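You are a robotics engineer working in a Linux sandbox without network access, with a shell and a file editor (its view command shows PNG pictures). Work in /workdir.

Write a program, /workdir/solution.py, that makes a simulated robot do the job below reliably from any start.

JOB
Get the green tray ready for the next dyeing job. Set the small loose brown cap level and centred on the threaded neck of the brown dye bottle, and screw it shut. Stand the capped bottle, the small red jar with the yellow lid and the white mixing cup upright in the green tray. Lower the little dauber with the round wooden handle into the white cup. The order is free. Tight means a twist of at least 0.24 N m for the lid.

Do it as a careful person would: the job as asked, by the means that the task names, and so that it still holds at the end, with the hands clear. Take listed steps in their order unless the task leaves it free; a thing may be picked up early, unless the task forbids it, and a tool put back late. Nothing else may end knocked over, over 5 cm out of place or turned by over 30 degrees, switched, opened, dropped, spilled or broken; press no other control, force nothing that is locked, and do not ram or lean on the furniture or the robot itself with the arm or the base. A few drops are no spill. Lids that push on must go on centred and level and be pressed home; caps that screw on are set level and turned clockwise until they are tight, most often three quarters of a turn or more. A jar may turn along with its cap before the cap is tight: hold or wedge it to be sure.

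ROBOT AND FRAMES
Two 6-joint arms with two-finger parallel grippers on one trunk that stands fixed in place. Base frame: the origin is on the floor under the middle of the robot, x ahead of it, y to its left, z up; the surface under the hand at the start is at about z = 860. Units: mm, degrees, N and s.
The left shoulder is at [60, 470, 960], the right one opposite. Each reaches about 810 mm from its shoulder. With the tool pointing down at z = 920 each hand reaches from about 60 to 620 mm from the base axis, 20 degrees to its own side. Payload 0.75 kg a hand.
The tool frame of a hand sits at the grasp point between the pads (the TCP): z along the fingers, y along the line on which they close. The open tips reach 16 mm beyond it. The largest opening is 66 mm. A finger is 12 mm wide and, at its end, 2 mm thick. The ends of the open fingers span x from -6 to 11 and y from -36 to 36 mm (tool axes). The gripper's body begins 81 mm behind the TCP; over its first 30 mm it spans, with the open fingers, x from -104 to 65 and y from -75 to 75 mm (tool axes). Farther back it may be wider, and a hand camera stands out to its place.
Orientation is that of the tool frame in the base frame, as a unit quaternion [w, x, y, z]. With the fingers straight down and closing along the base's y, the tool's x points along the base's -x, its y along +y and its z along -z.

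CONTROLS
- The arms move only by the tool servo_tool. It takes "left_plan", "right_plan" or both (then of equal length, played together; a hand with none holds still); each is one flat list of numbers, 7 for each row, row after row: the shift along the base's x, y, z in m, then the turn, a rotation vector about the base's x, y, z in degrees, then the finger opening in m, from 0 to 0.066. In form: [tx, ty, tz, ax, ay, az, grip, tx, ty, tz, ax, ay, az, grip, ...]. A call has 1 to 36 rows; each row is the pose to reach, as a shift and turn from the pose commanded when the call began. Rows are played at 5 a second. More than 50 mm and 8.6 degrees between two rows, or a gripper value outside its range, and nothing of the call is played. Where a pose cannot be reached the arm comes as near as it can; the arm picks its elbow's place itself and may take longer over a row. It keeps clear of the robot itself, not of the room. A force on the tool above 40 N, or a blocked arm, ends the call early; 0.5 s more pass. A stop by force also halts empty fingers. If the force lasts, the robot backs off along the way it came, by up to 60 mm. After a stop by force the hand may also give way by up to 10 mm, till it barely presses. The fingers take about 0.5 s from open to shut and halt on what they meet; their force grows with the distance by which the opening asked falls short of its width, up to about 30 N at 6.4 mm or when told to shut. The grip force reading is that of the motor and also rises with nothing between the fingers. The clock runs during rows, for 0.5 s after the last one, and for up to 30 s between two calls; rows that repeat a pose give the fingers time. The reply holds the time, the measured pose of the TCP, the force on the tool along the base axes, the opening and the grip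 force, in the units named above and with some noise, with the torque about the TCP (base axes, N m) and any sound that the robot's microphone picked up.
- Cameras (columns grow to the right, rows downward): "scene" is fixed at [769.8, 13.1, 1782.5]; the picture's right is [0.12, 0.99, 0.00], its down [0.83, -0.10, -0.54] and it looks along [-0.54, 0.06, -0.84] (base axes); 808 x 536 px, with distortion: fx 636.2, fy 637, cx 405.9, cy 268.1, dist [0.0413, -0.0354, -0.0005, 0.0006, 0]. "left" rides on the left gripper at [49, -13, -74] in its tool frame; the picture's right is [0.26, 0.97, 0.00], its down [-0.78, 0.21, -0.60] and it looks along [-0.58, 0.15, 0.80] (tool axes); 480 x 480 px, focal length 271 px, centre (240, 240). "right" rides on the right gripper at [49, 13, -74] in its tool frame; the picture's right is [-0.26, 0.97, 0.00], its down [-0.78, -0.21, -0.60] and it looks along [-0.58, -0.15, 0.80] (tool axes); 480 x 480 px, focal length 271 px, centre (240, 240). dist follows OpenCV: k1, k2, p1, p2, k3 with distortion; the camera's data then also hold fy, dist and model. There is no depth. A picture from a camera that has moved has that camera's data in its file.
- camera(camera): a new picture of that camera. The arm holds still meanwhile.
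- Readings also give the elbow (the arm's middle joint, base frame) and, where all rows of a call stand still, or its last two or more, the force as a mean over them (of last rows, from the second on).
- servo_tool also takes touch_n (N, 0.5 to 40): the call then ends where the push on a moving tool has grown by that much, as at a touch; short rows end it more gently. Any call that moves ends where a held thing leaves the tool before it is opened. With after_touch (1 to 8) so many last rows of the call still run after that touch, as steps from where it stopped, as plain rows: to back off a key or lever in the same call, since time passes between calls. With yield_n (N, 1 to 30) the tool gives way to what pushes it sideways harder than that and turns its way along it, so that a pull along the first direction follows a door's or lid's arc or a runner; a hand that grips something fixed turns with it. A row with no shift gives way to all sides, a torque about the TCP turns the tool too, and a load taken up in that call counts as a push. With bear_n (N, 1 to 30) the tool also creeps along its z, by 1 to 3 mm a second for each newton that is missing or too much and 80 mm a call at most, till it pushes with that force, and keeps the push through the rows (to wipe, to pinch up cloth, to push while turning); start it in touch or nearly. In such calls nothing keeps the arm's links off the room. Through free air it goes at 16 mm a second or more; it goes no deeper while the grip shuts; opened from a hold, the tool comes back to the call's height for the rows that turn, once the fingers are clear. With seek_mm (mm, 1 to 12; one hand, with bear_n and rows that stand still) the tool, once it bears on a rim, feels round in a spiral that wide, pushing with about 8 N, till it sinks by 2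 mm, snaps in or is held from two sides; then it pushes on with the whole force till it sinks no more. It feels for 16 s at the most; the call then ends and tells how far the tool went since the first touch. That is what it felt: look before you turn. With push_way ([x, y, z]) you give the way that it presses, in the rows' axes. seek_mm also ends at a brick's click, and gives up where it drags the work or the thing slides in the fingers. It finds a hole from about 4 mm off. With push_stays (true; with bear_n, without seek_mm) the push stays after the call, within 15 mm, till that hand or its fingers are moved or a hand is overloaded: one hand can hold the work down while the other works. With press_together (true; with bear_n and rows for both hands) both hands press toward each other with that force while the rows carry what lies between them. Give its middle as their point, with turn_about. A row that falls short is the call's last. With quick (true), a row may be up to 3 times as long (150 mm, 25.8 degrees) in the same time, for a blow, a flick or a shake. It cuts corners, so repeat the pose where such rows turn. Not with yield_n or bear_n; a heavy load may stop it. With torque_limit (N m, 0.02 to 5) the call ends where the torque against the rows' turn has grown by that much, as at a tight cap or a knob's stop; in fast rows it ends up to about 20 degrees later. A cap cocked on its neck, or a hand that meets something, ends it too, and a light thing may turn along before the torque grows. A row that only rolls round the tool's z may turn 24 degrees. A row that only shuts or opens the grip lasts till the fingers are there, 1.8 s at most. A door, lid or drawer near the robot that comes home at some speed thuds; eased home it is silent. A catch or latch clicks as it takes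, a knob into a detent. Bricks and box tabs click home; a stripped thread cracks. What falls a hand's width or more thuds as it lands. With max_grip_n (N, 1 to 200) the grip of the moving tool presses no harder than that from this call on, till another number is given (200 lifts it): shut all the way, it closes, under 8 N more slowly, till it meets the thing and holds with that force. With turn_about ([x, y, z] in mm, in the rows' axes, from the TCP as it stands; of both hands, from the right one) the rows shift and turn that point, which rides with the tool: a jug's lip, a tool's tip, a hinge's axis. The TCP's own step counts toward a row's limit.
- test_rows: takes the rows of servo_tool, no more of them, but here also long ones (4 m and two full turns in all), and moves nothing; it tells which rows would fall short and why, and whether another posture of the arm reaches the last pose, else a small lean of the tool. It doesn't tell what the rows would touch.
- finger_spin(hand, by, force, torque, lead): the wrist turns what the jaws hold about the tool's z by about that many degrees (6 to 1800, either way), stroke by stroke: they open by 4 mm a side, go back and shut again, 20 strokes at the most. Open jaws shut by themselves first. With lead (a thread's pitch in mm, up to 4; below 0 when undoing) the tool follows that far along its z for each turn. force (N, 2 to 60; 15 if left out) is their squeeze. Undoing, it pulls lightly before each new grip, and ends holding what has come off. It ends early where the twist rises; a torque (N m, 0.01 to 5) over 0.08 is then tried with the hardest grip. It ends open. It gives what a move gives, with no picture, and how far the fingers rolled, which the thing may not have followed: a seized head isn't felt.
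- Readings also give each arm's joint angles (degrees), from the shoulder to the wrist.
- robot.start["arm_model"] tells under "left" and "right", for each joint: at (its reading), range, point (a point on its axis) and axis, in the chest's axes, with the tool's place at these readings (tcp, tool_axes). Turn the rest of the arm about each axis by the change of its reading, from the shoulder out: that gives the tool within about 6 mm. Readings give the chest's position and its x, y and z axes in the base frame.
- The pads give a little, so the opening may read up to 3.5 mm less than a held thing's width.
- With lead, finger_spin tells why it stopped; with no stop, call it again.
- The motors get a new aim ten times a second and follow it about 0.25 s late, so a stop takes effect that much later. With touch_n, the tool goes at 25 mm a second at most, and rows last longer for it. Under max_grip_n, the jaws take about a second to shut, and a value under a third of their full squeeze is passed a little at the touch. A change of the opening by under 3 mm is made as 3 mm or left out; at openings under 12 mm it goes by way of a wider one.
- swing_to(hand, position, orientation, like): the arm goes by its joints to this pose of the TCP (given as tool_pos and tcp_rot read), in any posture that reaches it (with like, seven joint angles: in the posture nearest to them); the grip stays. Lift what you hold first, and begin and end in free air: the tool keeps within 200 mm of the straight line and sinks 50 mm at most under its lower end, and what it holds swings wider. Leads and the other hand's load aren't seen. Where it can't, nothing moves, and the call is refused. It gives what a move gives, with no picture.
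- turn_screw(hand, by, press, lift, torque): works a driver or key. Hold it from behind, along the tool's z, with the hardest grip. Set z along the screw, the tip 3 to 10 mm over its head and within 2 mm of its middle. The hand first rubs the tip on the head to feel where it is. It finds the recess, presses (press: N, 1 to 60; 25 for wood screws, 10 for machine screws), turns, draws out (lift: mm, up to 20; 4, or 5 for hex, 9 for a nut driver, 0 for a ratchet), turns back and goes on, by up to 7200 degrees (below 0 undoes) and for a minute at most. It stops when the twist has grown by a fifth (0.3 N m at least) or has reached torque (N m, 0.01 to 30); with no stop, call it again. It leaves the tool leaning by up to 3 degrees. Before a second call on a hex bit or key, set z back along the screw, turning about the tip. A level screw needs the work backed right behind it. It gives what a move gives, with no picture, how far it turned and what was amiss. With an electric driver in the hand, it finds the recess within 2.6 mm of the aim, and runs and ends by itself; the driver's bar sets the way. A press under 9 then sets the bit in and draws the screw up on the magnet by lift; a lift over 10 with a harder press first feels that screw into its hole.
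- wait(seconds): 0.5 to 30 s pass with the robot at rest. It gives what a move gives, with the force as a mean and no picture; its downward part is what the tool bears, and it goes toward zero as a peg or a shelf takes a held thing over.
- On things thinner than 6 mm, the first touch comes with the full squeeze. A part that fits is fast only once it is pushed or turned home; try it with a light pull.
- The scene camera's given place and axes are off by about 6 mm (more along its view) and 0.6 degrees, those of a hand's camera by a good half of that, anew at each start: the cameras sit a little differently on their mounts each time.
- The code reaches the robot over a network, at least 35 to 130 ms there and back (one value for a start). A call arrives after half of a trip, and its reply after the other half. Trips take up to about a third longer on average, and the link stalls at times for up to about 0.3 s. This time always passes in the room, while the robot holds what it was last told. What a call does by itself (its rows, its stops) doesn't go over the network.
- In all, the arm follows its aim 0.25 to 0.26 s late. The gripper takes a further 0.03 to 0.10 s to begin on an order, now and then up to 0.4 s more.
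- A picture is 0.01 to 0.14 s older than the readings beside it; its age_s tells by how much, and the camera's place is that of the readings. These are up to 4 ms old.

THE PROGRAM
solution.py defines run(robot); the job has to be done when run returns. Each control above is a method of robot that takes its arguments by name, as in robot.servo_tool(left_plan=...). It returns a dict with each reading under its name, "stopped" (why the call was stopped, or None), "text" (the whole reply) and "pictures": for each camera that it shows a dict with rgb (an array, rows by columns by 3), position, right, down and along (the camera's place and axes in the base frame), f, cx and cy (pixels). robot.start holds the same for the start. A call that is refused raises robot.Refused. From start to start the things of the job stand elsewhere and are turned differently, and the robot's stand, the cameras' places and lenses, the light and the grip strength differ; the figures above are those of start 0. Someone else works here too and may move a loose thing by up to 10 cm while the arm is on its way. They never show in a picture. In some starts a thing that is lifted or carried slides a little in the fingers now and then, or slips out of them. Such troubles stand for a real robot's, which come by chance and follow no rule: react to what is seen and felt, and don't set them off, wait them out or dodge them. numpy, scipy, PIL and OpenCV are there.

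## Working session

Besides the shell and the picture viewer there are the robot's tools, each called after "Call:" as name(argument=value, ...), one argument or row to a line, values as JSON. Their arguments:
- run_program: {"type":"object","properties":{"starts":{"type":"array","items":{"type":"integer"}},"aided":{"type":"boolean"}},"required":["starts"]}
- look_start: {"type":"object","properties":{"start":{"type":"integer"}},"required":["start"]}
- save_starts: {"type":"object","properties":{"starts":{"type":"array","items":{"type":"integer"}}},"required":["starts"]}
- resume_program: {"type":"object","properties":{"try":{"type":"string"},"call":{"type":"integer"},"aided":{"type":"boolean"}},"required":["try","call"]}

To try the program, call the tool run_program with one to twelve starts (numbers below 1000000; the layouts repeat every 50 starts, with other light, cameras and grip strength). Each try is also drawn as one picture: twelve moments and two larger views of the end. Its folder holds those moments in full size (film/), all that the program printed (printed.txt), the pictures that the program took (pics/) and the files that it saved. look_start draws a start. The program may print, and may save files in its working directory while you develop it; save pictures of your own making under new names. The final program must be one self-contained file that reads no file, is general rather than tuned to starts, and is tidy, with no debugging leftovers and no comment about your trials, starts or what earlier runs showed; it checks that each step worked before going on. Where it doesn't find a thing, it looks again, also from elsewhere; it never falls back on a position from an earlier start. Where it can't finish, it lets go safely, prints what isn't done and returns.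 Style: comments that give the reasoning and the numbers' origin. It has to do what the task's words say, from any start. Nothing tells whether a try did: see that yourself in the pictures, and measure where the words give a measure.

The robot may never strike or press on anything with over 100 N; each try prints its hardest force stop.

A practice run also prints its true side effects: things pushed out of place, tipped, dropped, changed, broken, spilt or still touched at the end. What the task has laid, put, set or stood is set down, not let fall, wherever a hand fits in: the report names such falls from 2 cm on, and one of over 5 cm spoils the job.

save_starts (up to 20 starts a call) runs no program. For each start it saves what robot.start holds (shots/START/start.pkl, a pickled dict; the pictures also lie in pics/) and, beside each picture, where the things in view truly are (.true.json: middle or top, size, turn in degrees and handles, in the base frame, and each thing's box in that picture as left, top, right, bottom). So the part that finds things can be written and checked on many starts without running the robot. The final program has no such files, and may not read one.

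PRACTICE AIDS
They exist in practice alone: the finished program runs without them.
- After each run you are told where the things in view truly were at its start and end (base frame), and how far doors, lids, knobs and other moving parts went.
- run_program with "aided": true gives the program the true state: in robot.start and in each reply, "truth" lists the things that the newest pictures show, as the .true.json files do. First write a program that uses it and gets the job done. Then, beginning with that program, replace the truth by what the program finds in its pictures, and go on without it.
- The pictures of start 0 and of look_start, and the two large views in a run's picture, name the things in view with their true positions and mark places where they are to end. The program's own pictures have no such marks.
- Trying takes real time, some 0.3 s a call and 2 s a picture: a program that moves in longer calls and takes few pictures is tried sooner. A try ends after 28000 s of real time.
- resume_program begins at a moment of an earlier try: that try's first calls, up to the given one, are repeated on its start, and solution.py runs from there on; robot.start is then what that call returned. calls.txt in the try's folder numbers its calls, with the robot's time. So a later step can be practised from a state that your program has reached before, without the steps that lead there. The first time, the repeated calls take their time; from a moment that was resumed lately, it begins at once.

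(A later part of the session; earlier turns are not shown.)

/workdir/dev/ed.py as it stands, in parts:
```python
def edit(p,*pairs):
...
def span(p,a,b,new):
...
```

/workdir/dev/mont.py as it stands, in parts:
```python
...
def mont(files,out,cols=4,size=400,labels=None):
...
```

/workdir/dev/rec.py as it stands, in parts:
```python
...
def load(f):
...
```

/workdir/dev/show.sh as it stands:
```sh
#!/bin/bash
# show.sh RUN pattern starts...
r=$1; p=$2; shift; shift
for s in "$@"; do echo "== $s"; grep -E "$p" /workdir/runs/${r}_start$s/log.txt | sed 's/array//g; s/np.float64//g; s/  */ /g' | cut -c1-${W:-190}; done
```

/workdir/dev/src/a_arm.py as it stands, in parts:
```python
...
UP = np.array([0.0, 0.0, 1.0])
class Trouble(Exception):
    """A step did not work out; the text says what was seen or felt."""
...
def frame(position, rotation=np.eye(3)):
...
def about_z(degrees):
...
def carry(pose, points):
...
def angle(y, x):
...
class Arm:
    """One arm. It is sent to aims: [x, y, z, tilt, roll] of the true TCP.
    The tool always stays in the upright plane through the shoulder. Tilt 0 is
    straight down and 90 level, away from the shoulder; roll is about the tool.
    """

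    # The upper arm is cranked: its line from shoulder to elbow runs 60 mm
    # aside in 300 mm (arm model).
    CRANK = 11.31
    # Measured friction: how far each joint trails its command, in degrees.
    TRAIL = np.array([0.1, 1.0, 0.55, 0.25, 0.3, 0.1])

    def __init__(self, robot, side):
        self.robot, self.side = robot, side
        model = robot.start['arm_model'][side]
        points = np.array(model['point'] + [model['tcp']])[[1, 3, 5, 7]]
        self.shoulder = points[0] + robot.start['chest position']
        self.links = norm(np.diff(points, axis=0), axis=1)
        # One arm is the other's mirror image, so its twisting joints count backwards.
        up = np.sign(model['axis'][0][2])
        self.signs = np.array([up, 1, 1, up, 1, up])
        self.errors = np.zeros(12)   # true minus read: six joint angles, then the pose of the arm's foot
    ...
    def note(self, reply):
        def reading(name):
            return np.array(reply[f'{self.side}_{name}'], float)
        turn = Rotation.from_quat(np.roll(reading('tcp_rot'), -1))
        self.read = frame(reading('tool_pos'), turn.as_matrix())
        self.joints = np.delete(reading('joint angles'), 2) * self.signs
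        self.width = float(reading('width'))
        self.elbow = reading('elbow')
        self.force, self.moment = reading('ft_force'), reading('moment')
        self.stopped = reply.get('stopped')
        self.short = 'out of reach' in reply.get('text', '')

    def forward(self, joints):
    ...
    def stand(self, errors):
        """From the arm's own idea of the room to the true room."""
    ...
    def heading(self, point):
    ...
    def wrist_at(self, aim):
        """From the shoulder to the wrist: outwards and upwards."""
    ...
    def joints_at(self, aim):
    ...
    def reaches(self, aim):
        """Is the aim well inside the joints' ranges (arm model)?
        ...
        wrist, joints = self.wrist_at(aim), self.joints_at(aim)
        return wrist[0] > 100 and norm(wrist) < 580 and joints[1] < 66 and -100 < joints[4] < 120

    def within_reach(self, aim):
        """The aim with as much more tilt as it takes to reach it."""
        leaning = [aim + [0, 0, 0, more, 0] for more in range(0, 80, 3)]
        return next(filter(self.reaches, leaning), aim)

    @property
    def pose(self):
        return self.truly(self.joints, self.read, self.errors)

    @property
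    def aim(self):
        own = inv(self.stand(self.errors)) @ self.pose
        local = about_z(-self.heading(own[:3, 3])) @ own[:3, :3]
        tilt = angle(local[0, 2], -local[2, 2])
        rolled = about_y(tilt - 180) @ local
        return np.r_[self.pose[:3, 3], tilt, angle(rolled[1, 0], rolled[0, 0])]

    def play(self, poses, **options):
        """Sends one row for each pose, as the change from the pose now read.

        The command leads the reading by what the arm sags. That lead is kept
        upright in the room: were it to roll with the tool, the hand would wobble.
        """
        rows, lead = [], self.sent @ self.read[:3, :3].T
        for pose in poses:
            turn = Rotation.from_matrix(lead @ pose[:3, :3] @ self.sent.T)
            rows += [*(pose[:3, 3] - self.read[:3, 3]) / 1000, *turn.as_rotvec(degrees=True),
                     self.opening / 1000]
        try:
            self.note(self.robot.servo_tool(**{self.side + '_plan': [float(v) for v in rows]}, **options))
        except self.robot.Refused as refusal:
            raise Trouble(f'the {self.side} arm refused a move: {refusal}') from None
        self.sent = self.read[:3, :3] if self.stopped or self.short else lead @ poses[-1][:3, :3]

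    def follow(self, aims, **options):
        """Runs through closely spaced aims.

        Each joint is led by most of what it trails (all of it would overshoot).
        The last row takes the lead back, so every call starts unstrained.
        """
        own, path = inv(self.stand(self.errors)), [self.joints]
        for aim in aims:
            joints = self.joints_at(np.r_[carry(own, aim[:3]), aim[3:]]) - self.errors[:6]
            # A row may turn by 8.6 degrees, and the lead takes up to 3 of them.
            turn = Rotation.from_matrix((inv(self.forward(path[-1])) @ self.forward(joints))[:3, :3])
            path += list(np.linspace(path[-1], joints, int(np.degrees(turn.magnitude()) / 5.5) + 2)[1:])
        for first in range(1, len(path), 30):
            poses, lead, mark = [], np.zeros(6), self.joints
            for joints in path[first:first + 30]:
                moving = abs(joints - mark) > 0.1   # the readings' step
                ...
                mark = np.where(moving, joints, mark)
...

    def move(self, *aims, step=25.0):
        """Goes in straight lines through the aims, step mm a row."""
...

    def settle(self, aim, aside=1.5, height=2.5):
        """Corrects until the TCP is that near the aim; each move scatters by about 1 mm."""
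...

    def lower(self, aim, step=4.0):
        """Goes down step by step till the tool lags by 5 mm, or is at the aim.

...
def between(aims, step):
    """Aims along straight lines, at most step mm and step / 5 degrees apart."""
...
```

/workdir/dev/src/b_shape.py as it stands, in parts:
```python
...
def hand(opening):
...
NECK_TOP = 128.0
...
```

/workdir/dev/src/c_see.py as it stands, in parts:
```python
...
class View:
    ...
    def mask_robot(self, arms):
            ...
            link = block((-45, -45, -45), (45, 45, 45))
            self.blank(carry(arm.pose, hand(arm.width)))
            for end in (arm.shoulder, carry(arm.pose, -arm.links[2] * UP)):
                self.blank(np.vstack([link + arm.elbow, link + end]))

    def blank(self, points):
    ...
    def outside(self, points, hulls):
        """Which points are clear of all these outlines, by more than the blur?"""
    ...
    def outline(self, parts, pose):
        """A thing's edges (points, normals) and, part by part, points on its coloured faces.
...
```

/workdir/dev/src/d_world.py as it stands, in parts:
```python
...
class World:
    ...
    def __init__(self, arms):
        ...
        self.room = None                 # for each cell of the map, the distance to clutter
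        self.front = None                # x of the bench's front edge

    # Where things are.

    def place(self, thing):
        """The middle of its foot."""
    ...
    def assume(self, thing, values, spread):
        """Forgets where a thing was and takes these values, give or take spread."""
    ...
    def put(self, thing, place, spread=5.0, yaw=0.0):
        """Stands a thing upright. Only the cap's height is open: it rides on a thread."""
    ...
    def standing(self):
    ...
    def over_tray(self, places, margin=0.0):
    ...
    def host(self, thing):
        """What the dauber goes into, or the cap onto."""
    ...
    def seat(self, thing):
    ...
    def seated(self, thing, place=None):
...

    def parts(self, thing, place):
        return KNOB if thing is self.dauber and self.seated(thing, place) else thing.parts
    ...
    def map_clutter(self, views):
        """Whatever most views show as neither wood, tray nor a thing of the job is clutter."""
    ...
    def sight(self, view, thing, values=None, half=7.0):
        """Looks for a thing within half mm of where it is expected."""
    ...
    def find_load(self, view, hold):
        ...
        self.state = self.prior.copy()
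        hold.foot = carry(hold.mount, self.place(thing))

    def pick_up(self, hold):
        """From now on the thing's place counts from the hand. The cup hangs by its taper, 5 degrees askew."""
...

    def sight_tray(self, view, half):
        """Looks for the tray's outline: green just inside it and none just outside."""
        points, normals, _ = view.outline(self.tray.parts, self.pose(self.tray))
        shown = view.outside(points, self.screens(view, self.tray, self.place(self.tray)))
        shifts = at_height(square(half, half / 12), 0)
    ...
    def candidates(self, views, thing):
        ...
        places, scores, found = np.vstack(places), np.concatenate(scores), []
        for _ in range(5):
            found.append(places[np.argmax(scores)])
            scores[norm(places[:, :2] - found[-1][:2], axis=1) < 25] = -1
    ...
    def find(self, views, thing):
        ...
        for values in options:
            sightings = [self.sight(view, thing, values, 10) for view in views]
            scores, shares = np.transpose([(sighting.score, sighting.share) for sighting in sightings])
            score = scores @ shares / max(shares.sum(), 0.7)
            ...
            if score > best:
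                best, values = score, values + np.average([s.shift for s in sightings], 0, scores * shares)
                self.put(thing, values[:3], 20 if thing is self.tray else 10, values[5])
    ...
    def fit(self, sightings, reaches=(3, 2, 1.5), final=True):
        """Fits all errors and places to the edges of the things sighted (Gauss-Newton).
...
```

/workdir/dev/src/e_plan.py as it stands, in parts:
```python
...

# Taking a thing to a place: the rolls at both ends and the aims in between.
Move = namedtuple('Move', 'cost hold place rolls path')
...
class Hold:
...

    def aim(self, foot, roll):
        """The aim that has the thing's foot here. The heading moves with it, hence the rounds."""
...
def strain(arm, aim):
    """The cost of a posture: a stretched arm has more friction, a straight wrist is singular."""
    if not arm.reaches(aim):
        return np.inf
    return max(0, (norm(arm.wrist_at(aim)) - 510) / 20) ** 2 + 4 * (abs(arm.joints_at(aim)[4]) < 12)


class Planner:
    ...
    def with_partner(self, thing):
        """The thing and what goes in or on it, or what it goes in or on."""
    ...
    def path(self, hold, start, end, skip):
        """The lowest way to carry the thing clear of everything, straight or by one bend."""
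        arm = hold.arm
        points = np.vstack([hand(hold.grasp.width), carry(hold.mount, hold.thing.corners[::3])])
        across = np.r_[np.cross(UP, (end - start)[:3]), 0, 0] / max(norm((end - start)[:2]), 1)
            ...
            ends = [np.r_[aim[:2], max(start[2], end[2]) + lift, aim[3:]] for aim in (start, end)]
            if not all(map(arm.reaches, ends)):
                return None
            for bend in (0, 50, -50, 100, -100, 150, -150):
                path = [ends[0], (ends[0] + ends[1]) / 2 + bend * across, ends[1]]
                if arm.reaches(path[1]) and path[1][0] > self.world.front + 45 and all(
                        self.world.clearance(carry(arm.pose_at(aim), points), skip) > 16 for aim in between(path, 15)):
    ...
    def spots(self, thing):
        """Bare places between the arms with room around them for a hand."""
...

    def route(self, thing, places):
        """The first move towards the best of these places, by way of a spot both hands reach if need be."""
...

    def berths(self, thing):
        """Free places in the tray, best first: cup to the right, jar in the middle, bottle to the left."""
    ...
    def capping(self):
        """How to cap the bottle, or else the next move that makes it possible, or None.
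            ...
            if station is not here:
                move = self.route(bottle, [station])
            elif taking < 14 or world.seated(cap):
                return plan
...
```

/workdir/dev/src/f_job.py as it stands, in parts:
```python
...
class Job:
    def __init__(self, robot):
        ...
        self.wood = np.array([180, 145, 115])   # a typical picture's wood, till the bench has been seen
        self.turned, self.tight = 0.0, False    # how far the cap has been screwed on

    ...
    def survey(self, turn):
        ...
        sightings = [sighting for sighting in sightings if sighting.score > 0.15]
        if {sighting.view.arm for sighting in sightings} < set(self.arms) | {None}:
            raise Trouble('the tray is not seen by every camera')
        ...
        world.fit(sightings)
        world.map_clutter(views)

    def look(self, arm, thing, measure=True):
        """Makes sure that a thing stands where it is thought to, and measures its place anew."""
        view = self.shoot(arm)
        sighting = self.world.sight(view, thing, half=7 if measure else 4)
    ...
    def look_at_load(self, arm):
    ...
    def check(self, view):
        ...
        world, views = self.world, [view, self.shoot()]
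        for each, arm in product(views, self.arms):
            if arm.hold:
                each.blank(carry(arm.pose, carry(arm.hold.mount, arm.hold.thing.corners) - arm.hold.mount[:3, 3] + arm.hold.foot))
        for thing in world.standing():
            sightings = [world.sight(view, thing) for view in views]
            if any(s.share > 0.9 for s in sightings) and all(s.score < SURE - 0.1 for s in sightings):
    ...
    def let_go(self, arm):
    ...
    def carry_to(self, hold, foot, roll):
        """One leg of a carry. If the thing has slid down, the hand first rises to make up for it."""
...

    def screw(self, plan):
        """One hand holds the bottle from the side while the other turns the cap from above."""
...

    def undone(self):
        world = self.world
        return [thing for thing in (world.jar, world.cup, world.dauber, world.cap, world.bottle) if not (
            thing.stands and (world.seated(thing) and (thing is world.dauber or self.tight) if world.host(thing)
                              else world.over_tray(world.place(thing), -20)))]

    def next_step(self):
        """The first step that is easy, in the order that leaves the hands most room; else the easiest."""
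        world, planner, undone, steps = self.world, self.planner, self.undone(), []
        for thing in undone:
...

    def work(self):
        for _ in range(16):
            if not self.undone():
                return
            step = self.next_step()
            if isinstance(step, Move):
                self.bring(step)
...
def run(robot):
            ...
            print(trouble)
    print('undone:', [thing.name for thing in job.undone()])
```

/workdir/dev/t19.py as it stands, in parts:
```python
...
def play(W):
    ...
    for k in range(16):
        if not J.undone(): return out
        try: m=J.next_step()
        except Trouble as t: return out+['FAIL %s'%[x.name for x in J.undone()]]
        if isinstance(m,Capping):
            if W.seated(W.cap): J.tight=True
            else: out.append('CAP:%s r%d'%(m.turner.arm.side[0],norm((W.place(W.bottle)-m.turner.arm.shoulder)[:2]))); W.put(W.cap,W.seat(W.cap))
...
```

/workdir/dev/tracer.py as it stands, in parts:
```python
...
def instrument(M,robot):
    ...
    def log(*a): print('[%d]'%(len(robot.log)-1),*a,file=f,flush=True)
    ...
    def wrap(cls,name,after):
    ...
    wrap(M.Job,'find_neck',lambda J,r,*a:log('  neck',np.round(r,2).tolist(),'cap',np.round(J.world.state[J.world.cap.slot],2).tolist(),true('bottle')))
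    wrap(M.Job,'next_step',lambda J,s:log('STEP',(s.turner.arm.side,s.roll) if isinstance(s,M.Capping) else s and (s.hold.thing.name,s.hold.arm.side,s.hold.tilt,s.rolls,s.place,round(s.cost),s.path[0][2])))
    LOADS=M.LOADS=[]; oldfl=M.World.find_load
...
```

```bash
cd /workdir/dev; W=200 ./show.sh 017 'neck|lower|settle' 9 | sed -n '/neck/,$p' | head -16; python3 dump.py 017_start9 227 242 cap | cut -c1-150;  python3 dump.py 017_start9 301 316 cap | cut -c1-150; W=200 ./show.sh 017 'TROUBLE|\[19[0-9]\]|\[20[0-9]\]' 2
```

```text
[226] neck [276.33, -238.17, 986.3] cap [-0.9, 0.05, -2.95, -0.42, 2.69, -0.0] [ 272. -236. 924.]
[235] settle right [ 277. -237.5 1012.3 0. 0. ] miss [-0.9 0.7 -0.3 0.1 0.3] F [-0.6 -2.3 0.9]
[239] lower [ 0.1 1.1 14.3 0.9 0. ] F [-3.3 0.8 15.1]
[248] neck [276.24, -238.29, 986.48] cap [-1.34, 0.18, -2.81, -0.9, 3.7, 0.0] [ 273. -236. 924.]
[253] settle right [ 277.3 -237.4 1012.3 0. 0. ] miss [ 0.2 -0.2 -0. 0. -0.1] F [-0.5 -0.5 -1.1]
[257] lower [ 0.9 0.2 13.7 0.4 -0.1] F [ 2.3 1.9 15.2]
[266] neck [276.48, -238.0, 986.19] cap [-1.28, 0.21, -2.92, -1.0, 1.6, 0.0] [ 273. -236. 924.]
[269] settle right [ 277.5 -237.2 1012.1 0. 0. ] miss [-0.2 0.4 -0.3 0.1 0. ] F [-2.6 -2. -2.1]
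[272] lower [ 0.8 -0.2 14.2 0.4 -0.2] F [-0.1 0. 7.8]
[281] neck [276.7, -238.08, 986.01] cap [-1.67, 0.26, -2.75, -1.23, 4.04, 0.0] [ 273. -236. 924.]
[287] settle right [ 278. -237. 1011.8 0. 0. ] miss [ 0.3 -0.3 0.1 0. -0. ] F [-3. -3.1 -1.8]
[291] lower [ 0.8 0.2 14.3 0.5 -0. ] F [-1.5 -3.4 8.2]
[300] neck [276.6, -237.97, 986.21] cap [-1.64, 0.33, -2.94, -1.52, 3.94, 0.0] [ 273. -236. 924.]
[309] settle right [ 278. -237. 1012.2 0. 0. ] miss [-0. 1.5 0.4 0.1 0.2] F [-5.5 -3.7 -2.1]
[315] lower [1.3 1.2 5.4 0.9 0.1] F [ 1.3 -1.7 9.7]
[328] settle left [ 263.2 -209.2 949.8 78. 0. ] miss [-0.3 0.8 -3. -0.1 -0.3] F [-3.4 6.9 0.1]
227 r t407.4 [267.2, -234.7, 1020.6] w 28.3 F [1.8, 1.8, -0.5] M [0.11, -0.2, -0.03] [([271.0, -236.0, 1007.0], 0, 123.0)]  
228 r t408.8 [267.8, -234.3, 1013.7] w 28.3 F [0.8, -0.8, -2.0] M [0.21, -0.11, -0.01] [([271.0, -235.0, 1000.0], 0, 124.0)]  
229 r t410.2 [269.8, -233.5, 1016.2] w 28.3 F [-2.8, -2.9, -2.1] M [-0.01, 0.12, 0.01] [([273.0, -235.0, 1002.0], 1, 124.0)]  
230 r t411.6 [269.1, -234.4, 1013.9] w 28.3 F [-0.4, -2.4, -1.9] M [0.16, -0.13, 0.04] [([273.0, -235.0, 1000.0], 0, 124.0)]  
231 r t412.9 [269.0, -233.2, 1016.1] w 28.3 F [-1.0, -3.0, 1.7] M [-0.19, 0.34, 0.07] [([273.0, -234.0, 1002.0], 0, 123.0)]  
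232 r t414.3 [268.2, -232.9, 1013.3] w 28.3 F [-0.5, -0.5, 3.0] M [-0.04, 0.12, -0.03] [([272.0, -234.0, 999.0], 0, 123.0)]  
233 r t415.7 [268.4, -234.2, 1013.5] w 28.3 F [-3.4, -2.5, -1.3] M [0.11, 0.03, -0.05] [([272.0, -235.0, 999.0], 0, 123.0)]  
234 r t417.0 [270.2, -235.2, 1013.3] w 28.3 F [-2.7, -5.5, -0.7] M [-0.06, 0.2, 0.03] [([274.0, -236.0, 999.0], 0, 123.0)]  
235 r t418.4 [268.0, -232.9, 1013.7] w 28.3 F [-0.6, -2.3, 0.9] M [-0.17, 0.28, -0.01] [([271.0, -234.0, 1000.0], 0, 123.0)]  
236 r t420.2 [269.3, -233.0, 1011.5] w 28.3 F [-2.9, -5.1, -0.3] M [-0.08, 0.15, 0.04] [([273.0, -234.0, 998.0], 0, 124.0)]  
237 r t422.0 [268.2, -232.7, 1010.1] w 28.3 F [0.0, 0.9, 7.4] M [-0.26, 0.25, 0.02] [([272.0, -234.0, 996.0], 0, 123.0)]  
238 r t423.7 [269.2, -232.2, 1010.2] w 28.3 F [-0.5, 0.8, 12.8] M [-0.47, 0.14, 0.0] [([273.0, -233.0, 996.0], 0, 124.0)]  
239 r t425.5 [269.0, -232.6, 1010.2] w 28.3 F [-3.3, 0.8, 15.1] M [-0.14, -0.26, -0.03] [([272.0, -234.0, 996.0], 0, 124.0)]  
240 r t427.1 [268.2, -236.7, 1014.4] w 28.3 F [-1.9, -1.9, 1.7] M [-0.19, 0.3, 0.01] [([272.0, -238.0, 1000.0], 2, 124.0)]  
241 r t429.3 [270.2, -235.7, 1069.0] w 28.3 F [1.3, 2.0, 1.2] M [0.03, 0.11, -0.01] [([273.0, -238.0, 1055.0], 3, 123.0)]  
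242 r t435.0 [270.1, -234.4, 1069.9] w 28.3 F [-2.2, -4.2, -6.2] M [0.31, -0.22, 0.04] [([274.0, -235.0, 1056.0], 1, 33.0)]  
301 r t580.2 [269.3, -235.0, 1021.1] w 28.3 F [-0.5, -0.7, -2.3] M [0.21, -0.06, 0.02] [([273.0, -236.0, 1007.0], 2, 124.0)]  
302 r t581.5 [268.5, -232.3, 1013.1] w 28.3 F [-1.1, 0.4, -1.5] M [0.04, -0.14, -0.08] [([272.0, -234.0, 999.0], 2, 124.0)]  
303 r t583.0 [270.2, -233.9, 1013.8] w 28.3 F [-0.5, -2.4, -1.1] M [0.19, -0.08, 0.02] [([274.0, -235.0, 1000.0], 2, 124.0)]  
304 r t584.4 [268.9, -232.6, 1013.9] w 28.3 F [-1.4, -0.5, -1.3] M [0.02, -0.14, 0.0] [([272.0, -234.0, 1000.0], 2, 124.0)]  
305 r t585.7 [270.4, -233.9, 1013.9] w 28.3 F [0.0, 0.3, 0.2] M [0.01, 0.07, 0.0] [([274.0, -235.0, 1000.0], 2, 124.0)]  
306 r t587.1 [269.5, -234.5, 1013.8] w 28.3 F [-5.7, -7.2, -5.1] M [0.32, -0.18, 0.0] [([273.0, -236.0, 1000.0], 2, 124.0)]  
307 r t588.5 [267.8, -232.3, 1014.4] w 28.3 F [-4.5, -3.2, -0.4] M [-0.19, 0.3, 0.02] [([271.0, -234.0, 1000.0], 2, 124.0)]  
308 r t589.8 [271.0, -233.3, 1014.4] w 28.3 F [-8.6, -10.8, -7.1] M [0.24, -0.23, 0.01] [([275.0, -235.0, 1001.0], 2, 124.0)]  
309 r t591.2 [269.7, -231.6, 1014.1] w 28.3 F [-5.5, -3.7, -2.1] M [0.26, -0.18, -0.05] [([273.0, -233.0, 1000.0], 2, 124.0)]  
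310 r t593.1 [270.7, -233.3, 1011.9] w 28.3 F [-1.3, 0.0, 2.4] M [-0.1, 0.07, -0.03] [([274.0, -235.0, 998.0], 2, 124.0)]  
311 r t594.9 [269.3, -233.7, 1008.2] w 28.3 F [-1.0, -1.6, 1.0] M [0.13, -0.03, 0.02] [([273.0, -235.0, 994.0], 2, 124.0)]  
312 r t596.6 [270.2, -232.9, 1007.0] w 28.3 F [-3.9, -4.1, -0.4] M [0.27, -0.22, -0.03] [([273.0, -234.0, 993.0], 2, 124.0)]  
313 r t598.4 [269.7, -233.8, 1000.6] w 28.3 F [-4.5, -4.0, -4.9] M [0.36, -0.28, -0.01] [([273.0, -235.0, 987.0], 2, 124.0)]  
314 r t600.2 [269.9, -234.0, 1000.7] w 28.3 F [-1.9, -1.8, 5.0] M [-0.28, -0.08, -0.02] [([273.0, -235.0, 987.0], 2, 124.0)]  
315 r t602.0 [271.1, -232.1, 1001.0] w 28.3 F [1.3, -1.7, 9.7] M [0.14, -0.3, 0.03] [([275.0, -233.0, 987.0], 3, 124.0)]  
316 r t603.2 [270.2, -231.3, 999.2] w 46.5 F [1.1, -0.8, 4.5] M [0.02, 0.11, 0.0] [([271.0, -238.0, 986.0], 0, 124.0)]  
== 2
[192] lower [0.2 0.4 5. 0.6 0.2] F [0.8 1.4 7.5]
[193] grip right (46,) 46.6 [ 264.2 -160.5 998.5 0.6 0.3]
[196] look ('cap', ([ 265.4, -160. , 976.3]), ([ 266., -161., 986.]))
[196] STEP ('right', 0)
[207] find tray True [405.6 -79.3 860. ] [ 405. -143. 872.] [0.42, 0.41]
```

```bash
cd /workdir/dev; cat > x1.py <<'E'
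from a_arm import *
np.set_printoptions(precision=1,suppress=True,linewidth=200)
def run(robot):
    f=open('x.txt','w')
    a=Arm(robot,'right')
    for r in (300,360,420,470):
        aim=np.r_[a.shoulder[:2]+about_z(40)[:2,:2]@[r,0],1040,0,0]
        for amp,n in ((3,4),(3,8)):
            a.move(aim+[0,0,30,0,0]); out=[]
            for k in range(5):
                t=aim+np.r_[np.random.uniform(-1,1,2)*(k>2),0,0,0]
                goal=a.joints_at(t); way=np.where(a.joints_at(t-[0,0,5,0,0])>=goal,1,-1)
                ks=[.5,1,1]+list(np.linspace(1,0,n+1)[1:])+[0]
                a.play([a.forward(goal-k*amp*a.TRAIL*way) for k in ks]); out.append((a.aim-t)[:3])
            d=[]
            for k in range(3):
                a.play([frame(-UP*z)@a.read for z in (1.5,3)]); d.append((a.aim-t)[:3])
            print(r,amp,n,*out,'| down',*d,file=f)
E
cat > ../solution.py <<'E'
import sys; sys.path.insert(0,'/workdir/dev'); sys.path.insert(0,'/workdir/dev/src')
from x1 import run
E
```

```text
(no output)
```

Call:
run_program(
  starts=[9],
  aided=true,
)

```text
start 9: the program ran to its end; ended at 141 s after 72 calls; force stops 0; side effects: none; picture: runs/018_start9/film.png
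truly, at the start (base frame, mm): leather dye bottle middle [346.0, -21.0, 924.0], turned -147.0 degrees; finished work tray top [405.0, -226.0, 863.0], turned 90.0 degrees; shoe cream jar middle [344.0, 73.0, 890.0], turned 163.0 degrees; mixing cup middle [238.0, -404.0, 898.0], turned -39.0 degrees; polish dauber middle [218.0, -274.0, 895.0], turned 11.0 degrees; finished work tray middle [405.0, -226.0, 872.0], turned 90.0 degrees; lid middle [260.0, -126.0, 868.0], turned 90.0 degrees; dusty shoe middle [551.0, 620.0, 902.0], turned -86.0 degrees; polish tin middle [520.0, -381.0, 872.0], turned -25.0 degrees; polish tin middle [520.0, -296.0, 872.0], turned -61.0 degrees
truly, at the end (base frame, mm): leather dye bottle middle [346.0, -21.0, 924.0], turned -147.0 degrees; finished work tray top [405.0, -226.0, 863.0], turned 90.0 degrees; shoe cream jar middle [344.0, 73.0, 890.0], turned 163.0 degrees; mixing cup middle [238.0, -404.0, 898.0], turned -39.0 degrees; polish dauber middle [218.0, -274.0, 895.0], turned 11.0 degrees; finished work tray middle [405.0, -226.0, 872.0], turned 90.0 degrees; open polish tin middle [530.0, -96.0, 867.0], turned -90.0 degrees; polish tin middle [520.0, -296.0, 872.0], turned -61.0 degrees; lid middle [260.0, -126.0, 868.0], turned 90.0 degrees; polish tin middle [520.0, -381.0, 872.0], turned -25.0 degrees; button pack middle [670.0, -156.0, 863.0], turned -91.0 degrees; button pack middle [670.0, -251.0, 863.0], turned -92.0 degrees; button pack middle [670.0, -346.0, 863.0], turned -91.0 degrees; sealer timer dial middle [738.0, -10.0, 890.0], turned to 0.0 degrees (shut 0.0, open 180.0); dusty shoe middle [551.0, 620.0, 902.0], turned -86.0 degrees; sealer arm middle [850.0, -88.0, 1043.0], turned to -0.0 degrees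 (shut 0.0, open 38.0)
truly, parts that move: brush drawer slides from 0 (shut) to 336 (open) mm: 0 at the start, 0 to 0 on the way, 0 at the end; heel tip drawer slides from 0 (shut) to 336 (open) mm: 0 at the start, 0 to 0 on the way, 0 at the end; sealer timer dial turns from 0 (shut) to 180 (open) degrees: 0 at the start, 0 to 0 on the way, 0 at the end; sealer arm turns from 0 (shut) to 38 (open) degrees: -0 at the start, -0 to -0 on the way, -0 at the end
```

```bash
cd /workdir; cat runs/018_start9/x.txt | sed 's/  */ /g; s/\[ /[/g'
```

```text
300 3 4 [1.3 0.1 6.7] [-1.8 -0.9 0.4] [-0.2 1.2 0.5] [0.7 -0.3 -1.4] [0.2 -0.1 -0.5] | down [-0.4 0.1 -2.8] [-0.4 0.2 -5.7] [-0. 0.6 -8.5]
300 3 8 [0.4 -0.2 6.4] [-0.7 0.5 0.3] [0.9 -0.1 -1.1] [-0.2 0.3 -0.1] [-0.3 -0.3 0.1] | down [-0.1 -0. -3.2] [-0.4 -0. -6.1] [-0.6 -0.3 -9.3]
360 3 4 [1.6 -1.6 7.3] [0.3 -0.1 0.8] [-0.1 -0. -0.1] [-0.3 -0.6 -0.7] [-0.4 0.9 -0.6] | down [-1.1 0.7 -3.2] [-0.6 1. -6. ] [-0.6 1.3 -8.5]
360 3 8 [-0.6 -0.7 6.7] [0.3 -0.5 -0.2] [-0.5 0.9 -0. ] [-0.1 -0.3 -0.1] [0.2 0.3 1. ] | down [-0.6 0. -2.6] [-0.7 -0.6 -5.7] [-0.2 0. -8.2]
420 3 4 [0.5 -0.2 8.7] [0.3 -1.7 -0.8] [0.1 1.9 -1.8] [-0.9 -0.2 2.1] [0.5 -0.2 -1.1] | down [0. -0.4 -3.6] [0.6 -0.2 -5.5] [0.4 -0.1 -9.6]
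420 3 8 [-0.3 0.4 8.2] [-0.4 -1.3 -0.4] [-0.3 -0.2 0.1] [-0.2 0.5 0.7] [0.7 0.6 0.5] | down [0.3 0.4 -3.8] [-0.1 0.1 -7.6] [0. 0.4 -11. ]
470 3 4 [4. 0.3 -10.9] [0.3 0.2 1.4] [-0.5 1.3 -0.3] [-0.2 -0.1 0.7] [0.5 -1.2 -0.2] | down [0.1 -1.5 -3.7] [-0.4 -1.8 -5.8] [-0.4 -0.9 -8.5]
470 3 8 [2.2 1.9 -10.4] [-0. -1.1 2.2] [-0.4 0.1 -1.4] [0.6 1. 0. ] [-0.5 0.6 1.3] | down [-1.1 -0.1 -1.1] [-1.3 -0.1 -4.9] [-1.5 -0.5 -7.7]
```

```bash
cd /workdir/dev; cat > ../solution.py <<'E'
import sys; sys.path.insert(0,'/workdir/dev'); sys.path.insert(0,'/workdir/dev/src')
from devrun import run
E
python3 - <<'E'
from rec import *
from mont import mont
L=load('/workdir/runs/017_start2/log.pkl')
for i in range(196,209):
    n,k,r=L[i]
    if n!='camera': print(i,list(k)[0],r.get('left_tool_pos'),r.get('left_joint angles'),len(k.get('left_plan',[]))//7,[l[58:] for l in r['text'].split('\n') if 'reach' in l or 'short' in l])
mont([L[207][2]['pictures']['scene']['rgb']],'v.png',1,600)
E
W=200 ./show.sh 017 'find' 2 | tail -6
```

```text
197 right_plan [303.1, 474.1, 1122.0] [0.6, -21.0, 0.0, 99.5, -1.9, 101.2, 2.6] 0 []
198 right_plan [303.1, 474.1, 1122.0] [0.6, -21.0, 0.0, 99.5, -1.9, 101.2, 2.6] 0 []
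199 right_plan [303.1, 474.1, 1122.0] [0.6, -21.0, 0.0, 99.5, -1.9, 101.2, 2.6] 0 []
200 left_plan [303.1, 473.9, 1122.0] [0.4, -21.0, 0.0, 99.5, -1.6, 101.2, 2.5] 4 []
201 left_plan [245.2, -22.7, 1074.4] [69.0, 0.5, 0.0, 110.3, 20.2, 2.6, -20.5] 31 ["row 26 (row 26: the arm can't take that pose from this posture; short by 5.0 mm and 1.0 degrees)"]
202 left_plan [244.0, -28.9, 1074.4] [69.5, 1.5, 0.0, 109.5, 23.5, 1.7, -23.4] 8 ["row 1 (row 1: the arm can't take that pose from this posture; short by 13.0 mm and 2.0 degrees)"]
203 left_plan [243.5, -33.0, 1073.0] [69.7, 2.2, 0.0, 108.9, 24.7, 1.5, -24.6] 11 ["row 1 (row 1: the arm can't take that pose from this posture; short by 8.0 mm and 1.0 degrees)"]
204 left_plan [242.4, -34.9, 1076.2] [70.1, 2.2, 0.0, 108.9, 24.4, 0.4, -24.4] 4 []
205 left_plan [304.8, 470.6, 1122.2] [2.1, -21.2, 0.0, 99.6, -2.8, 100.6, 4.0] 28 []
206 left_plan [302.1, 474.0, 1121.1] [0.3, -21.4, 0.0, 100.0, -1.4, 100.8, 2.5] 4 []
208 left_plan [261.9, 238.3, 1182.9] [49.7, -5.8, 0.0, 72.6, -1.2, 112.4, 2.5] 16 []
[207] find tray True [405.6 -79.3 860. ] [ 405. -143. 872.] [0.42, 0.41]
[233] find cup True [ 400.4 -217.5 863. ] [ 402. -216. 902.] [0.51, 0.2]
[233] find jar True [405.6 -62.4 863. ] [405. -62. 894.] [0.5, 0.28]
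[233] find bottle True [ 265.1 -159.8 860. ] [ 266. -161. 924.] [0.38, 0.23]
[233] find dauber True [ 399.4 -215.3 870. ] [ 402. -216. 903.] [0.39, 0.2]
[233] find cap True [ 264.4 -161.9 976. ] [ 266. -161. 986.] [0.6, 0.18]
```

View /workdir/dev/v.png

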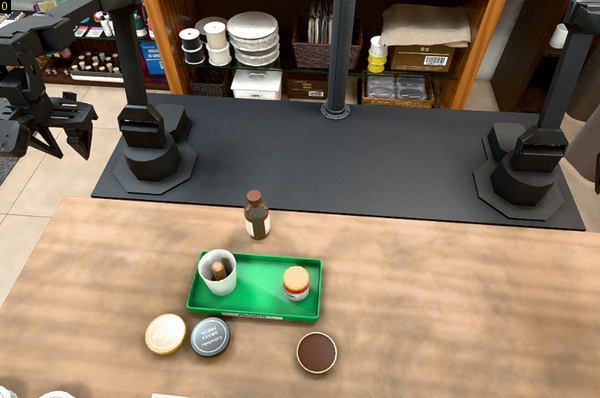

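```bash
cd /workdir/dev; cat > /tmp/e.py <<'E'
from ed import *
edit('src/a_arm.py',
("""    TRAIL = np.array([0.1, 1.0, 0.55, 0.25, 0.3, 0.1])
""","""    TRAIL = np.array([0.1, 1.0, 0.55, 0.25, 0.3, 0.1])
    # A wrist bent by less than this is singular: the arm balks at such rows.
    STRAIGHT = 3.5
"""))
span('src/a_arm.py','    @property\n    def aim(','    def settle(','''    @property
    def aim(self):
        own = inv(self.stand(self.errors)) @ self.pose
        way = own[:3, 2] @ about_z(self.heading(own[:3, 3]))
        return np.r_[self.pose[:3, 3], angle(way[0], -way[2]), self.roll_of(own)]

    def roll_of(self, pose):
        across = about_z(self.heading(pose[:3, 3]))[:, 1] @ pose[:3, :3]
        return angle(across[0], across[1])

    def play(self, poses, **options):
        """Sends one row for each pose, as the change from the pose now read.

        The command leads the reading by what the arm sags. That lead goes along
        with the arm but not with the roll, or a rolling hand would wobble.
        """
        rows = []
        for pose in poses:
            roll = about_z(self.roll_of(pose) - self.roll_of(self.read))
            wanted = pose[:3, :3] @ roll.T @ self.read[:3, :3].T @ self.sent @ roll
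            rows += [*(pose[:3, 3] - self.read[:3, 3]) / 1000,
                     *Rotation.from_matrix(wanted @ self.sent.T).as_rotvec(degrees=True), self.opening / 1000]
        try:
            self.note(self.robot.servo_tool(**{self.side + '_plan': [float(v) for v in rows]}, **options))
        except self.robot.Refused as refusal:
            raise Trouble(f'the {self.side} arm refused a move: {refusal}') from None
        self.sent = self.read[:3, :3] if self.stopped else wanted

    def joint_path(self, aims):
        """The joints for each row. The wrist jumps over its straight posture in a single one."""
        def extend(joints):
            # A row may turn by 8.6 degrees, and the lead for friction takes up to 3 of them.
            turn = Rotation.from_matrix((inv(self.forward(path[-1])) @ self.forward(joints))[:3, :3])
            path.extend(np.linspace(path[-1], joints, int(np.degrees(turn.magnitude()) / 5.5) + 2)[1:])
        own, path = inv(self.stand(self.errors)), [self.joints]
        for aim in aims:
            joints = self.joints_at(np.r_[carry(own, aim[:3]), aim[3:]]) - self.errors[:6]
            least = np.copysign(self.STRAIGHT, joints[4])
            if least * path[-1][4] < 0:
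                extend(np.r_[joints[:4], -least, joints[5]])
                path.append(np.r_[joints[:4], least, joints[5]])
            joints[4] = max(joints[4], least, key=abs)
            extend(joints)
        return path[1:]

    def follow(self, aims):
        """Runs through closely spaced aims.

        Each joint is led by most of what it trails (all of it would overshoot).
        The last row takes the lead back, so every call starts unstrained.
        """
        path = self.joint_path(aims)
        for first in range(0, len(path), 30):
            poses, lead, mark = [], np.zeros(6), self.joints
            for joints in path[first:first + 30]:
                moving = abs(joints - mark) > 0.1   # the readings' step
                lead = np.where(moving, 0.8 * self.TRAIL * np.sign(joints - mark), lead)
                mark = np.where(moving, joints, mark)
                poses.append(self.forward(joints + lead))
            self.play(poses + poses[-1:] * 2 + [self.forward(joints)])
            if self.stopped:
                raise Trouble(f'the {self.side} arm did not arrive: {self.stopped}')

    def move(self, *aims, step=25.0):
        """Goes in straight lines through the aims, step mm a row."""
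        self.follow(between([self.aim, *aims], step))

''')
edit('src/a_arm.py',("""        self.stopped = reply.get('stopped')
        self.short = 'out of reach' in reply.get('text', '')
""","""        # A row that falls short ends the call too, but only the text says so.
        self.stopped = reply.get('stopped') or next(
            (line for line in reply.get('text', '').splitlines() if 'out of reach' in line), None)
"""))

edit('src/d_world.py',
("""        self.front = None                # x of the bench's front edge
""","""        self.front = None                # x of the bench's front edge
        self.tight = False               # the cap has been screwed tight
"""),
("""    def parts(self, thing, place):""","""    def undone(self):
        \"\"\"The things that are not yet as the job wants them, in the order that leaves the hands most room.\"\"\"
        def done(thing):
            if self.host(thing):
                return self.seated(thing) and (self.tight or thing is self.dauber)
            return thing.stands and self.over_tray(self.place(thing), -20)
        return [thing for thing in (self.jar, self.cup, self.dauber, self.cap, self.bottle) if not done(thing)]

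    def parts(self, thing, place):"""),
("""        hold.foot = carry(hold.mount, self.place(thing))
""","""        hold.foot = carry(hold.mount, self.place(thing))
        view.blank(carry(self.pose(thing, view), thing.corners))
"""),
("""    def sight_tray(self, view, half):
        \"\"\"Looks for the tray's outline: green just inside it and none just outside.\"\"\"
        points, normals, _ = view.outline(self.tray.parts, self.pose(self.tray))
""","""    def sight_tray(self, view, half, values=None):
        \"\"\"Looks for the tray's outline: green just inside it and none just outside.\"\"\"
        points, normals, _ = view.outline(self.tray.parts, self.pose(self.tray, values=values))
"""),
("""            sightings = [self.sight(view, thing, values, 10) for view in views]
""","""            sightings = [self.sight_tray(view, 36, values) if thing is self.tray else self.sight(view, thing, values, 10)
                         for view in views]
"""),
("""np.average([s.shift for s in sightings], 0, scores * shares)""","""np.average([s.shift for s in sightings], 0, scores.clip(0) * shares)"""))
edit('src/c_see.py',("""            self.blank(carry(arm.pose, hand(arm.width)))
""","""            self.blank(carry(arm.pose, hand(arm.width)))
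            if arm.hold:
                self.blank(carry(arm.pose, arm.hold.corners()))
"""))

edit('src/e_plan.py',
("""    def aim(self, foot, roll):""","""    def corners(self):
        \"\"\"The thing's corners in the tool's frame.\"\"\"
        return self.thing.corners @ self.mount[:3, :3].T + self.foot

    def aim(self, foot, roll):"""),
("""    if not arm.reaches(aim):
        return np.inf
    return max(0, (norm(arm.wrist_at(aim)) - 510) / 20) ** 2 + 4 * (abs(arm.joints_at(aim)[4]) < 12)
""","""    if not arm.reaches(aim) or abs(arm.joints_at(aim)[4]) < 2 * arm.STRAIGHT:
        return np.inf
    return max(0, (norm(arm.wrist_at(aim)) - 510) / 20) ** 2
"""),
("carry(hold.mount, hold.thing.corners[::3])","hold.corners()[::3]"),
("""            if not all(map(arm.reaches, ends)):
                return None
""","""            if not all(map(bent, [start, end, *ends])):
                return None
"""),
("""                if arm.reaches(path[1]) and path[1][0]""","""                if bent(path[1]) and path[1][0]"""),
("""        arm = hold.arm
        points = np.vstack([hand""","""        def bent(aim):
            return arm.reaches(aim) and arm.joints_at(aim)[4] > 2 * arm.STRAIGHT
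        arm = hold.arm
        points = np.vstack([hand"""))
span('src/e_plan.py','    def route(','    def berths(','''    def routes(self, thing, places):
        """First moves towards these places, best first; by way of a spot that both hands reach if need be."""
        moves = sorted((move.cost + 2 * rank, rank, move) for rank, place in enumerate(places)
                       if (move := self.move(thing, place)))
        if moves or not places:
            return [move for *_, move in moves]
        start = self.world.place(thing)

        def detour(spot):
            return max(norm((spot - arm.shoulder)[:2]) for arm in self.world.arms) + norm(spot - start) / 4
        for spot in sorted(self.spots(thing), key=detour)[:40]:
            if (move := self.move(thing, spot)) and any(
                    (onward := self.move(thing, place, spot)) and onward.cost < EASY for place in places):
                return [move]
        return []

''')
edit('src/e_plan.py',
("""                move = self.route(bottle, [station])
""","""                move = next(iter(self.routes(bottle, [station])), None)
"""),
("# Taking a thing to a place","EASY = 15           # a move that costs more is cramped, stretched or steep\n\n# Taking a thing to a place"))
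open('src/e_plan.py','a').write('''
    def options(self):
        """The steps that lead on from here, the easy ones first."""
        world, undone, hard = self.world, self.world.undone(), []
        for thing in undone:
            if thing is world.cap:
                steps = filter(None, [self.capping()])
            elif thing is world.dauber:
                steps = [] if world.cup in undone else self.routes(thing, [world.seat(thing)])
            else:
                steps = [] if thing is world.bottle and world.cap in undone else self.routes(thing, self.berths(thing))
            for step in steps:
                if isinstance(step, Move) and step.cost > EASY:
                    hard.append(step)
                else:
                    yield step
        yield from sorted(hard, key=lambda step: step.cost)

    def imagine(self, step):
        world = self.world
        if isinstance(step, Move):
            change = step.place - world.place(step.hold.thing)
            for each in self.with_partner(step.hold.thing):
                world.state[each.slot[:3]] += change
        else:
            world.state[world.cap.slot[:3]], world.tight = world.seat(world.cap), True

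    def search(self, budget, depth=12):
        """Steps that finish the job, found depth first within the budget, or None.

        Without looking ahead, one thing would be put where it bars the hand's way for the next.
        """
        world, state, tight = self.world, self.world.state.copy(), self.world.tight
        if not world.undone():
            return []
        for step, _ in zip(self.options(), budget) if depth else []:
            self.imagine(step)
            rest = self.search(budget, depth - 1)
            world.state, world.tight = state.copy(), tight
            if rest is not None:
                return [step] + rest
        return None

    def next_step(self):
        """The first step of a whole plan; failing that, any step that gets something done."""
        step = next(iter(self.search(iter(range(60))) or self.options()), None)
        if step is None:
            raise Trouble('no hand has room to go on')
        return step
''')

span('src/f_job.py','    def undone(','    def work(','')
edit('src/f_job.py',
("self.turned, self.tight = 0.0, False    # how far the cap has been screwed on","self.turned = 0.0                       # how far the cap has been screwed on"),
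("self.tight","self.world.tight"),
("""            if not self.undone():
                return
            step = self.next_step()
""","""            if not self.world.undone():
                return
            step = self.planner.next_step()
"""),
("job.undone()","job.world.undone()"),
("""        for each, arm in product(views, self.arms):
            if arm.hold:
                each.blank(carry(arm.pose, carry(arm.hold.mount, arm.hold.thing.corners) - arm.hold.mount[:3, 3] + arm.hold.foot))
        for thing in world.standing():
""","""        for thing in set(world.standing()) - {arm.hold.thing for arm in self.arms if arm.hold}:
"""),
("""        world.map_clutter(views)
""","""        world.map_clutter(views)
        for thing in world.loose:
            if not thing.stands:
                raise Trouble(f'the {thing.name} is not found')
"""),
("        if {sighting.view.arm for sighting in sightings} < set(self.arms) | {None}:","        if len({sighting.view.name for sighting in sightings}) < 3:"))
span('src/f_job.py','        for _ in range(5):\n            aim = hold.aim(self.find_neck','    def screw(','''        mouth = world.place(world.bottle) + UP * NECK_TOP
        self.carry_to(hold, mouth + UP * 50, 0)
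        mouth = self.find_neck(hold, self.look(arm, world.bottle))
        # The cap has about 1 mm of play. Later tries feel round the measured place by as much.
        for turn in range(10):
            arm.move(hold.aim(mouth + UP * 7, 0), step=12)
            mouth = self.find_neck(hold, self.look_at_load(arm))
            aim = hold.aim(mouth + (turn > 1) * about_z(137.5 * turn) @ [0.2 * turn, 0, 0], 0)
            arm.settle(aim + [0, 0, 3, 0, 0], aside=0.6, height=1.5)
            arm.lower(aim - [0, 0, 14, 0, 0], step=3)
            if arm.aim[2] < aim[2] - 6:     # it meets the thread 9 mm down
                self.turned = 0.0
                world.put(world.cap, np.r_[carry(arm.pose, hold.foot)[:2], world.seat(world.cap)[2]])
                self.let_go(arm)
                self.look(arm, world.cap)
                return
        raise Trouble('the cap does not go onto the neck')

    def find_neck(self, hold, view):
        """Measures the neck's collar in a picture that shows the cap too, so most errors cancel."""
        world = self.world
        world.assume(world.neck, np.r_[world.place(world.neck if world.neck.stands else world.bottle), 0, 0, 0], [3, 3, 0.5, 0, 0, 0])
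        world.fit([world.sight_edges(view, world.neck)], (4, 3, 2, 1.5))
        return world.place(world.neck) + UP * NECK_TOP

''')
edit('tracer.py',("wrap(M.Job,'next_step'","wrap(M.Planner,'next_step'"))
edit('t19.py',("J.undone()","W.undone()"),("J.next_step()","P.next_step()"),("J.tight=True","W.tight=True"))
E
PYTHONPATH=. python3 /tmp/e.py; python3 t19.py | grep '^    ' | awk '{print NR-1,$0}' | sed 's/  */ /g'
```

```text
0 jar:l t0 l27 c3>250,20|jar:r t18 l45 c5|cup:r t0 l45 c2|dau:r t0 l100 c5|bot:r t24 l42 c4>270,-180|CAP:r r358|bot:r t12 l45 c3 13s
1 jar:l t36 l45 c10|cup:r t0 l45 c2|dau:r t0 l100 c5|CAP:l r381|bot:l t6 l12 c1>250,0|bot:r t0 l81 c6 7s
2 jar:l t30 l51 c13|cup:r t0 l45 c2|dau:r t0 l100 c5|bot:r t42 l42 c6>250,-160|CAP:r r363|bot:r t0 l81 c5 11s
3 jar:l t0 l42 c4>300,120|jar:r t36 l45 c8|cup:r t6 l45 c3|dau:r t6 l100 c6|bot:l t0 l12 c1>340,180|CAP:l r403|bot:l t30 l45 c5 12s
4 jar:r t30 l45 c11|cup:r t0 l45 c2|dau:r t0 l100 c5|bot:r t12 l42 c3>250,-200|CAP:r r330|bot:r t6 l45 c3 5s
5 jar:l t36 l45 c9|cup:r t24 l45 c4|dau:r t24 l100 c7|CAP:l r422|bot:l t42 l45 c12 3s
6 jar:l t0 l12 c1>250,0|jar:r t0 l45 c3|cup:r t0 l45 c2|dau:r t0 l100 c5|bot:r t24 l42 c4>270,-200|CAP:r r342|bot:r t6 l45 c3 6s
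7 jar:l t30 l45 c8|cup:r t12 l45 c3|dau:r t12 l100 c6|CAP:l r407|bot:l t36 l45 c9 4s
8 jar:l t42 l48 c14>300,0|jar:r t12 l45 c3|cup:r t0 l45 c2|dau:r t0 l100 c5|bot:l t18 l12 c2>320,140|cap:r t6 l12 c1>300,0|CAP:l r420|bot:r t42 l45 c11 12s
9 jar:l t24 l12 c3>250,0|jar:r t36 l45 c7|cup:r t0 l45 c2|dau:r t0 l100 c5|bot:r t12 l42 c3>250,-240|CAP:r r298|bot:r t0 l45 c2 6s
10 jar:l t36 l45 c8|cup:r t0 l45 c3|dau:r t6 l100 c6|CAP:l r388|bot:l t42 l45 c16 5s
11 jar:l t48 l12 c12>470,0|jar:r t24 l51 c11|cup:r t0 l45 c2|dau:r t0 l100 c5|bot:r t0 l42 c2>250,-260|CAP:r r283|bot:r t0 l12 c1>250,-200|bot:r t0 l45 c2 7s
12 cup:r t0 l45 c2|dau:r t0 l100 c5|bot:l t42 l42 c8>320,-140|jar:l t42 l45 c10|CAP:r r420|bot:r t12 l81 c13 13s
13 jar:l t24 l51 c7|cup:r t0 l45 c2|dau:r t0 l100 c5|CAP:l r379|bot:l t36 l81 c9 7s
14 jar:l t36 l51 c8|cup:r t12 l45 c4|dau:r t18 l100 c6|bot:l t0 l12 c1>300,200|CAP:l r361|bot:l t24 l45 c4 7s
15 jar:l t24 l45 c7|cup:r t0 l45 c2|dau:r t0 l100 c5|CAP:l r352|bot:l t42 l81 c13 7s
16 jar:r t30 l45 c5|cup:r t0 l45 c2|dau:r t0 l100 c5|bot:r t6 l12 c1>250,-60|CAP:r r451|bot:r t0 l45 c2 5s
17 jar:l t18 l51 c5|cup:r t24 l45 c4|dau:r t24 l100 c7|bot:l t0 l12 c1>277,260|CAP:l r302|bot:l t0 l12 c1>277,200|bot:l t6 l45 c3 8s
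18 cup:r t0 l45 c2|dau:r t0 l100 c5|bot:r t24 l42 c4>250,-240|jar:r t30 l45 c14|CAP:r r298|bot:r t0 l81 c5 11s
19 jar:l t0 l12 c1>250,0|jar:r t0 l45 c3|cup:r t0 l45 c2|dau:r t0 l100 c5|bot:r t36 l42 c5>250,-220|CAP:r r314|bot:r t0 l45 c2 6s
```

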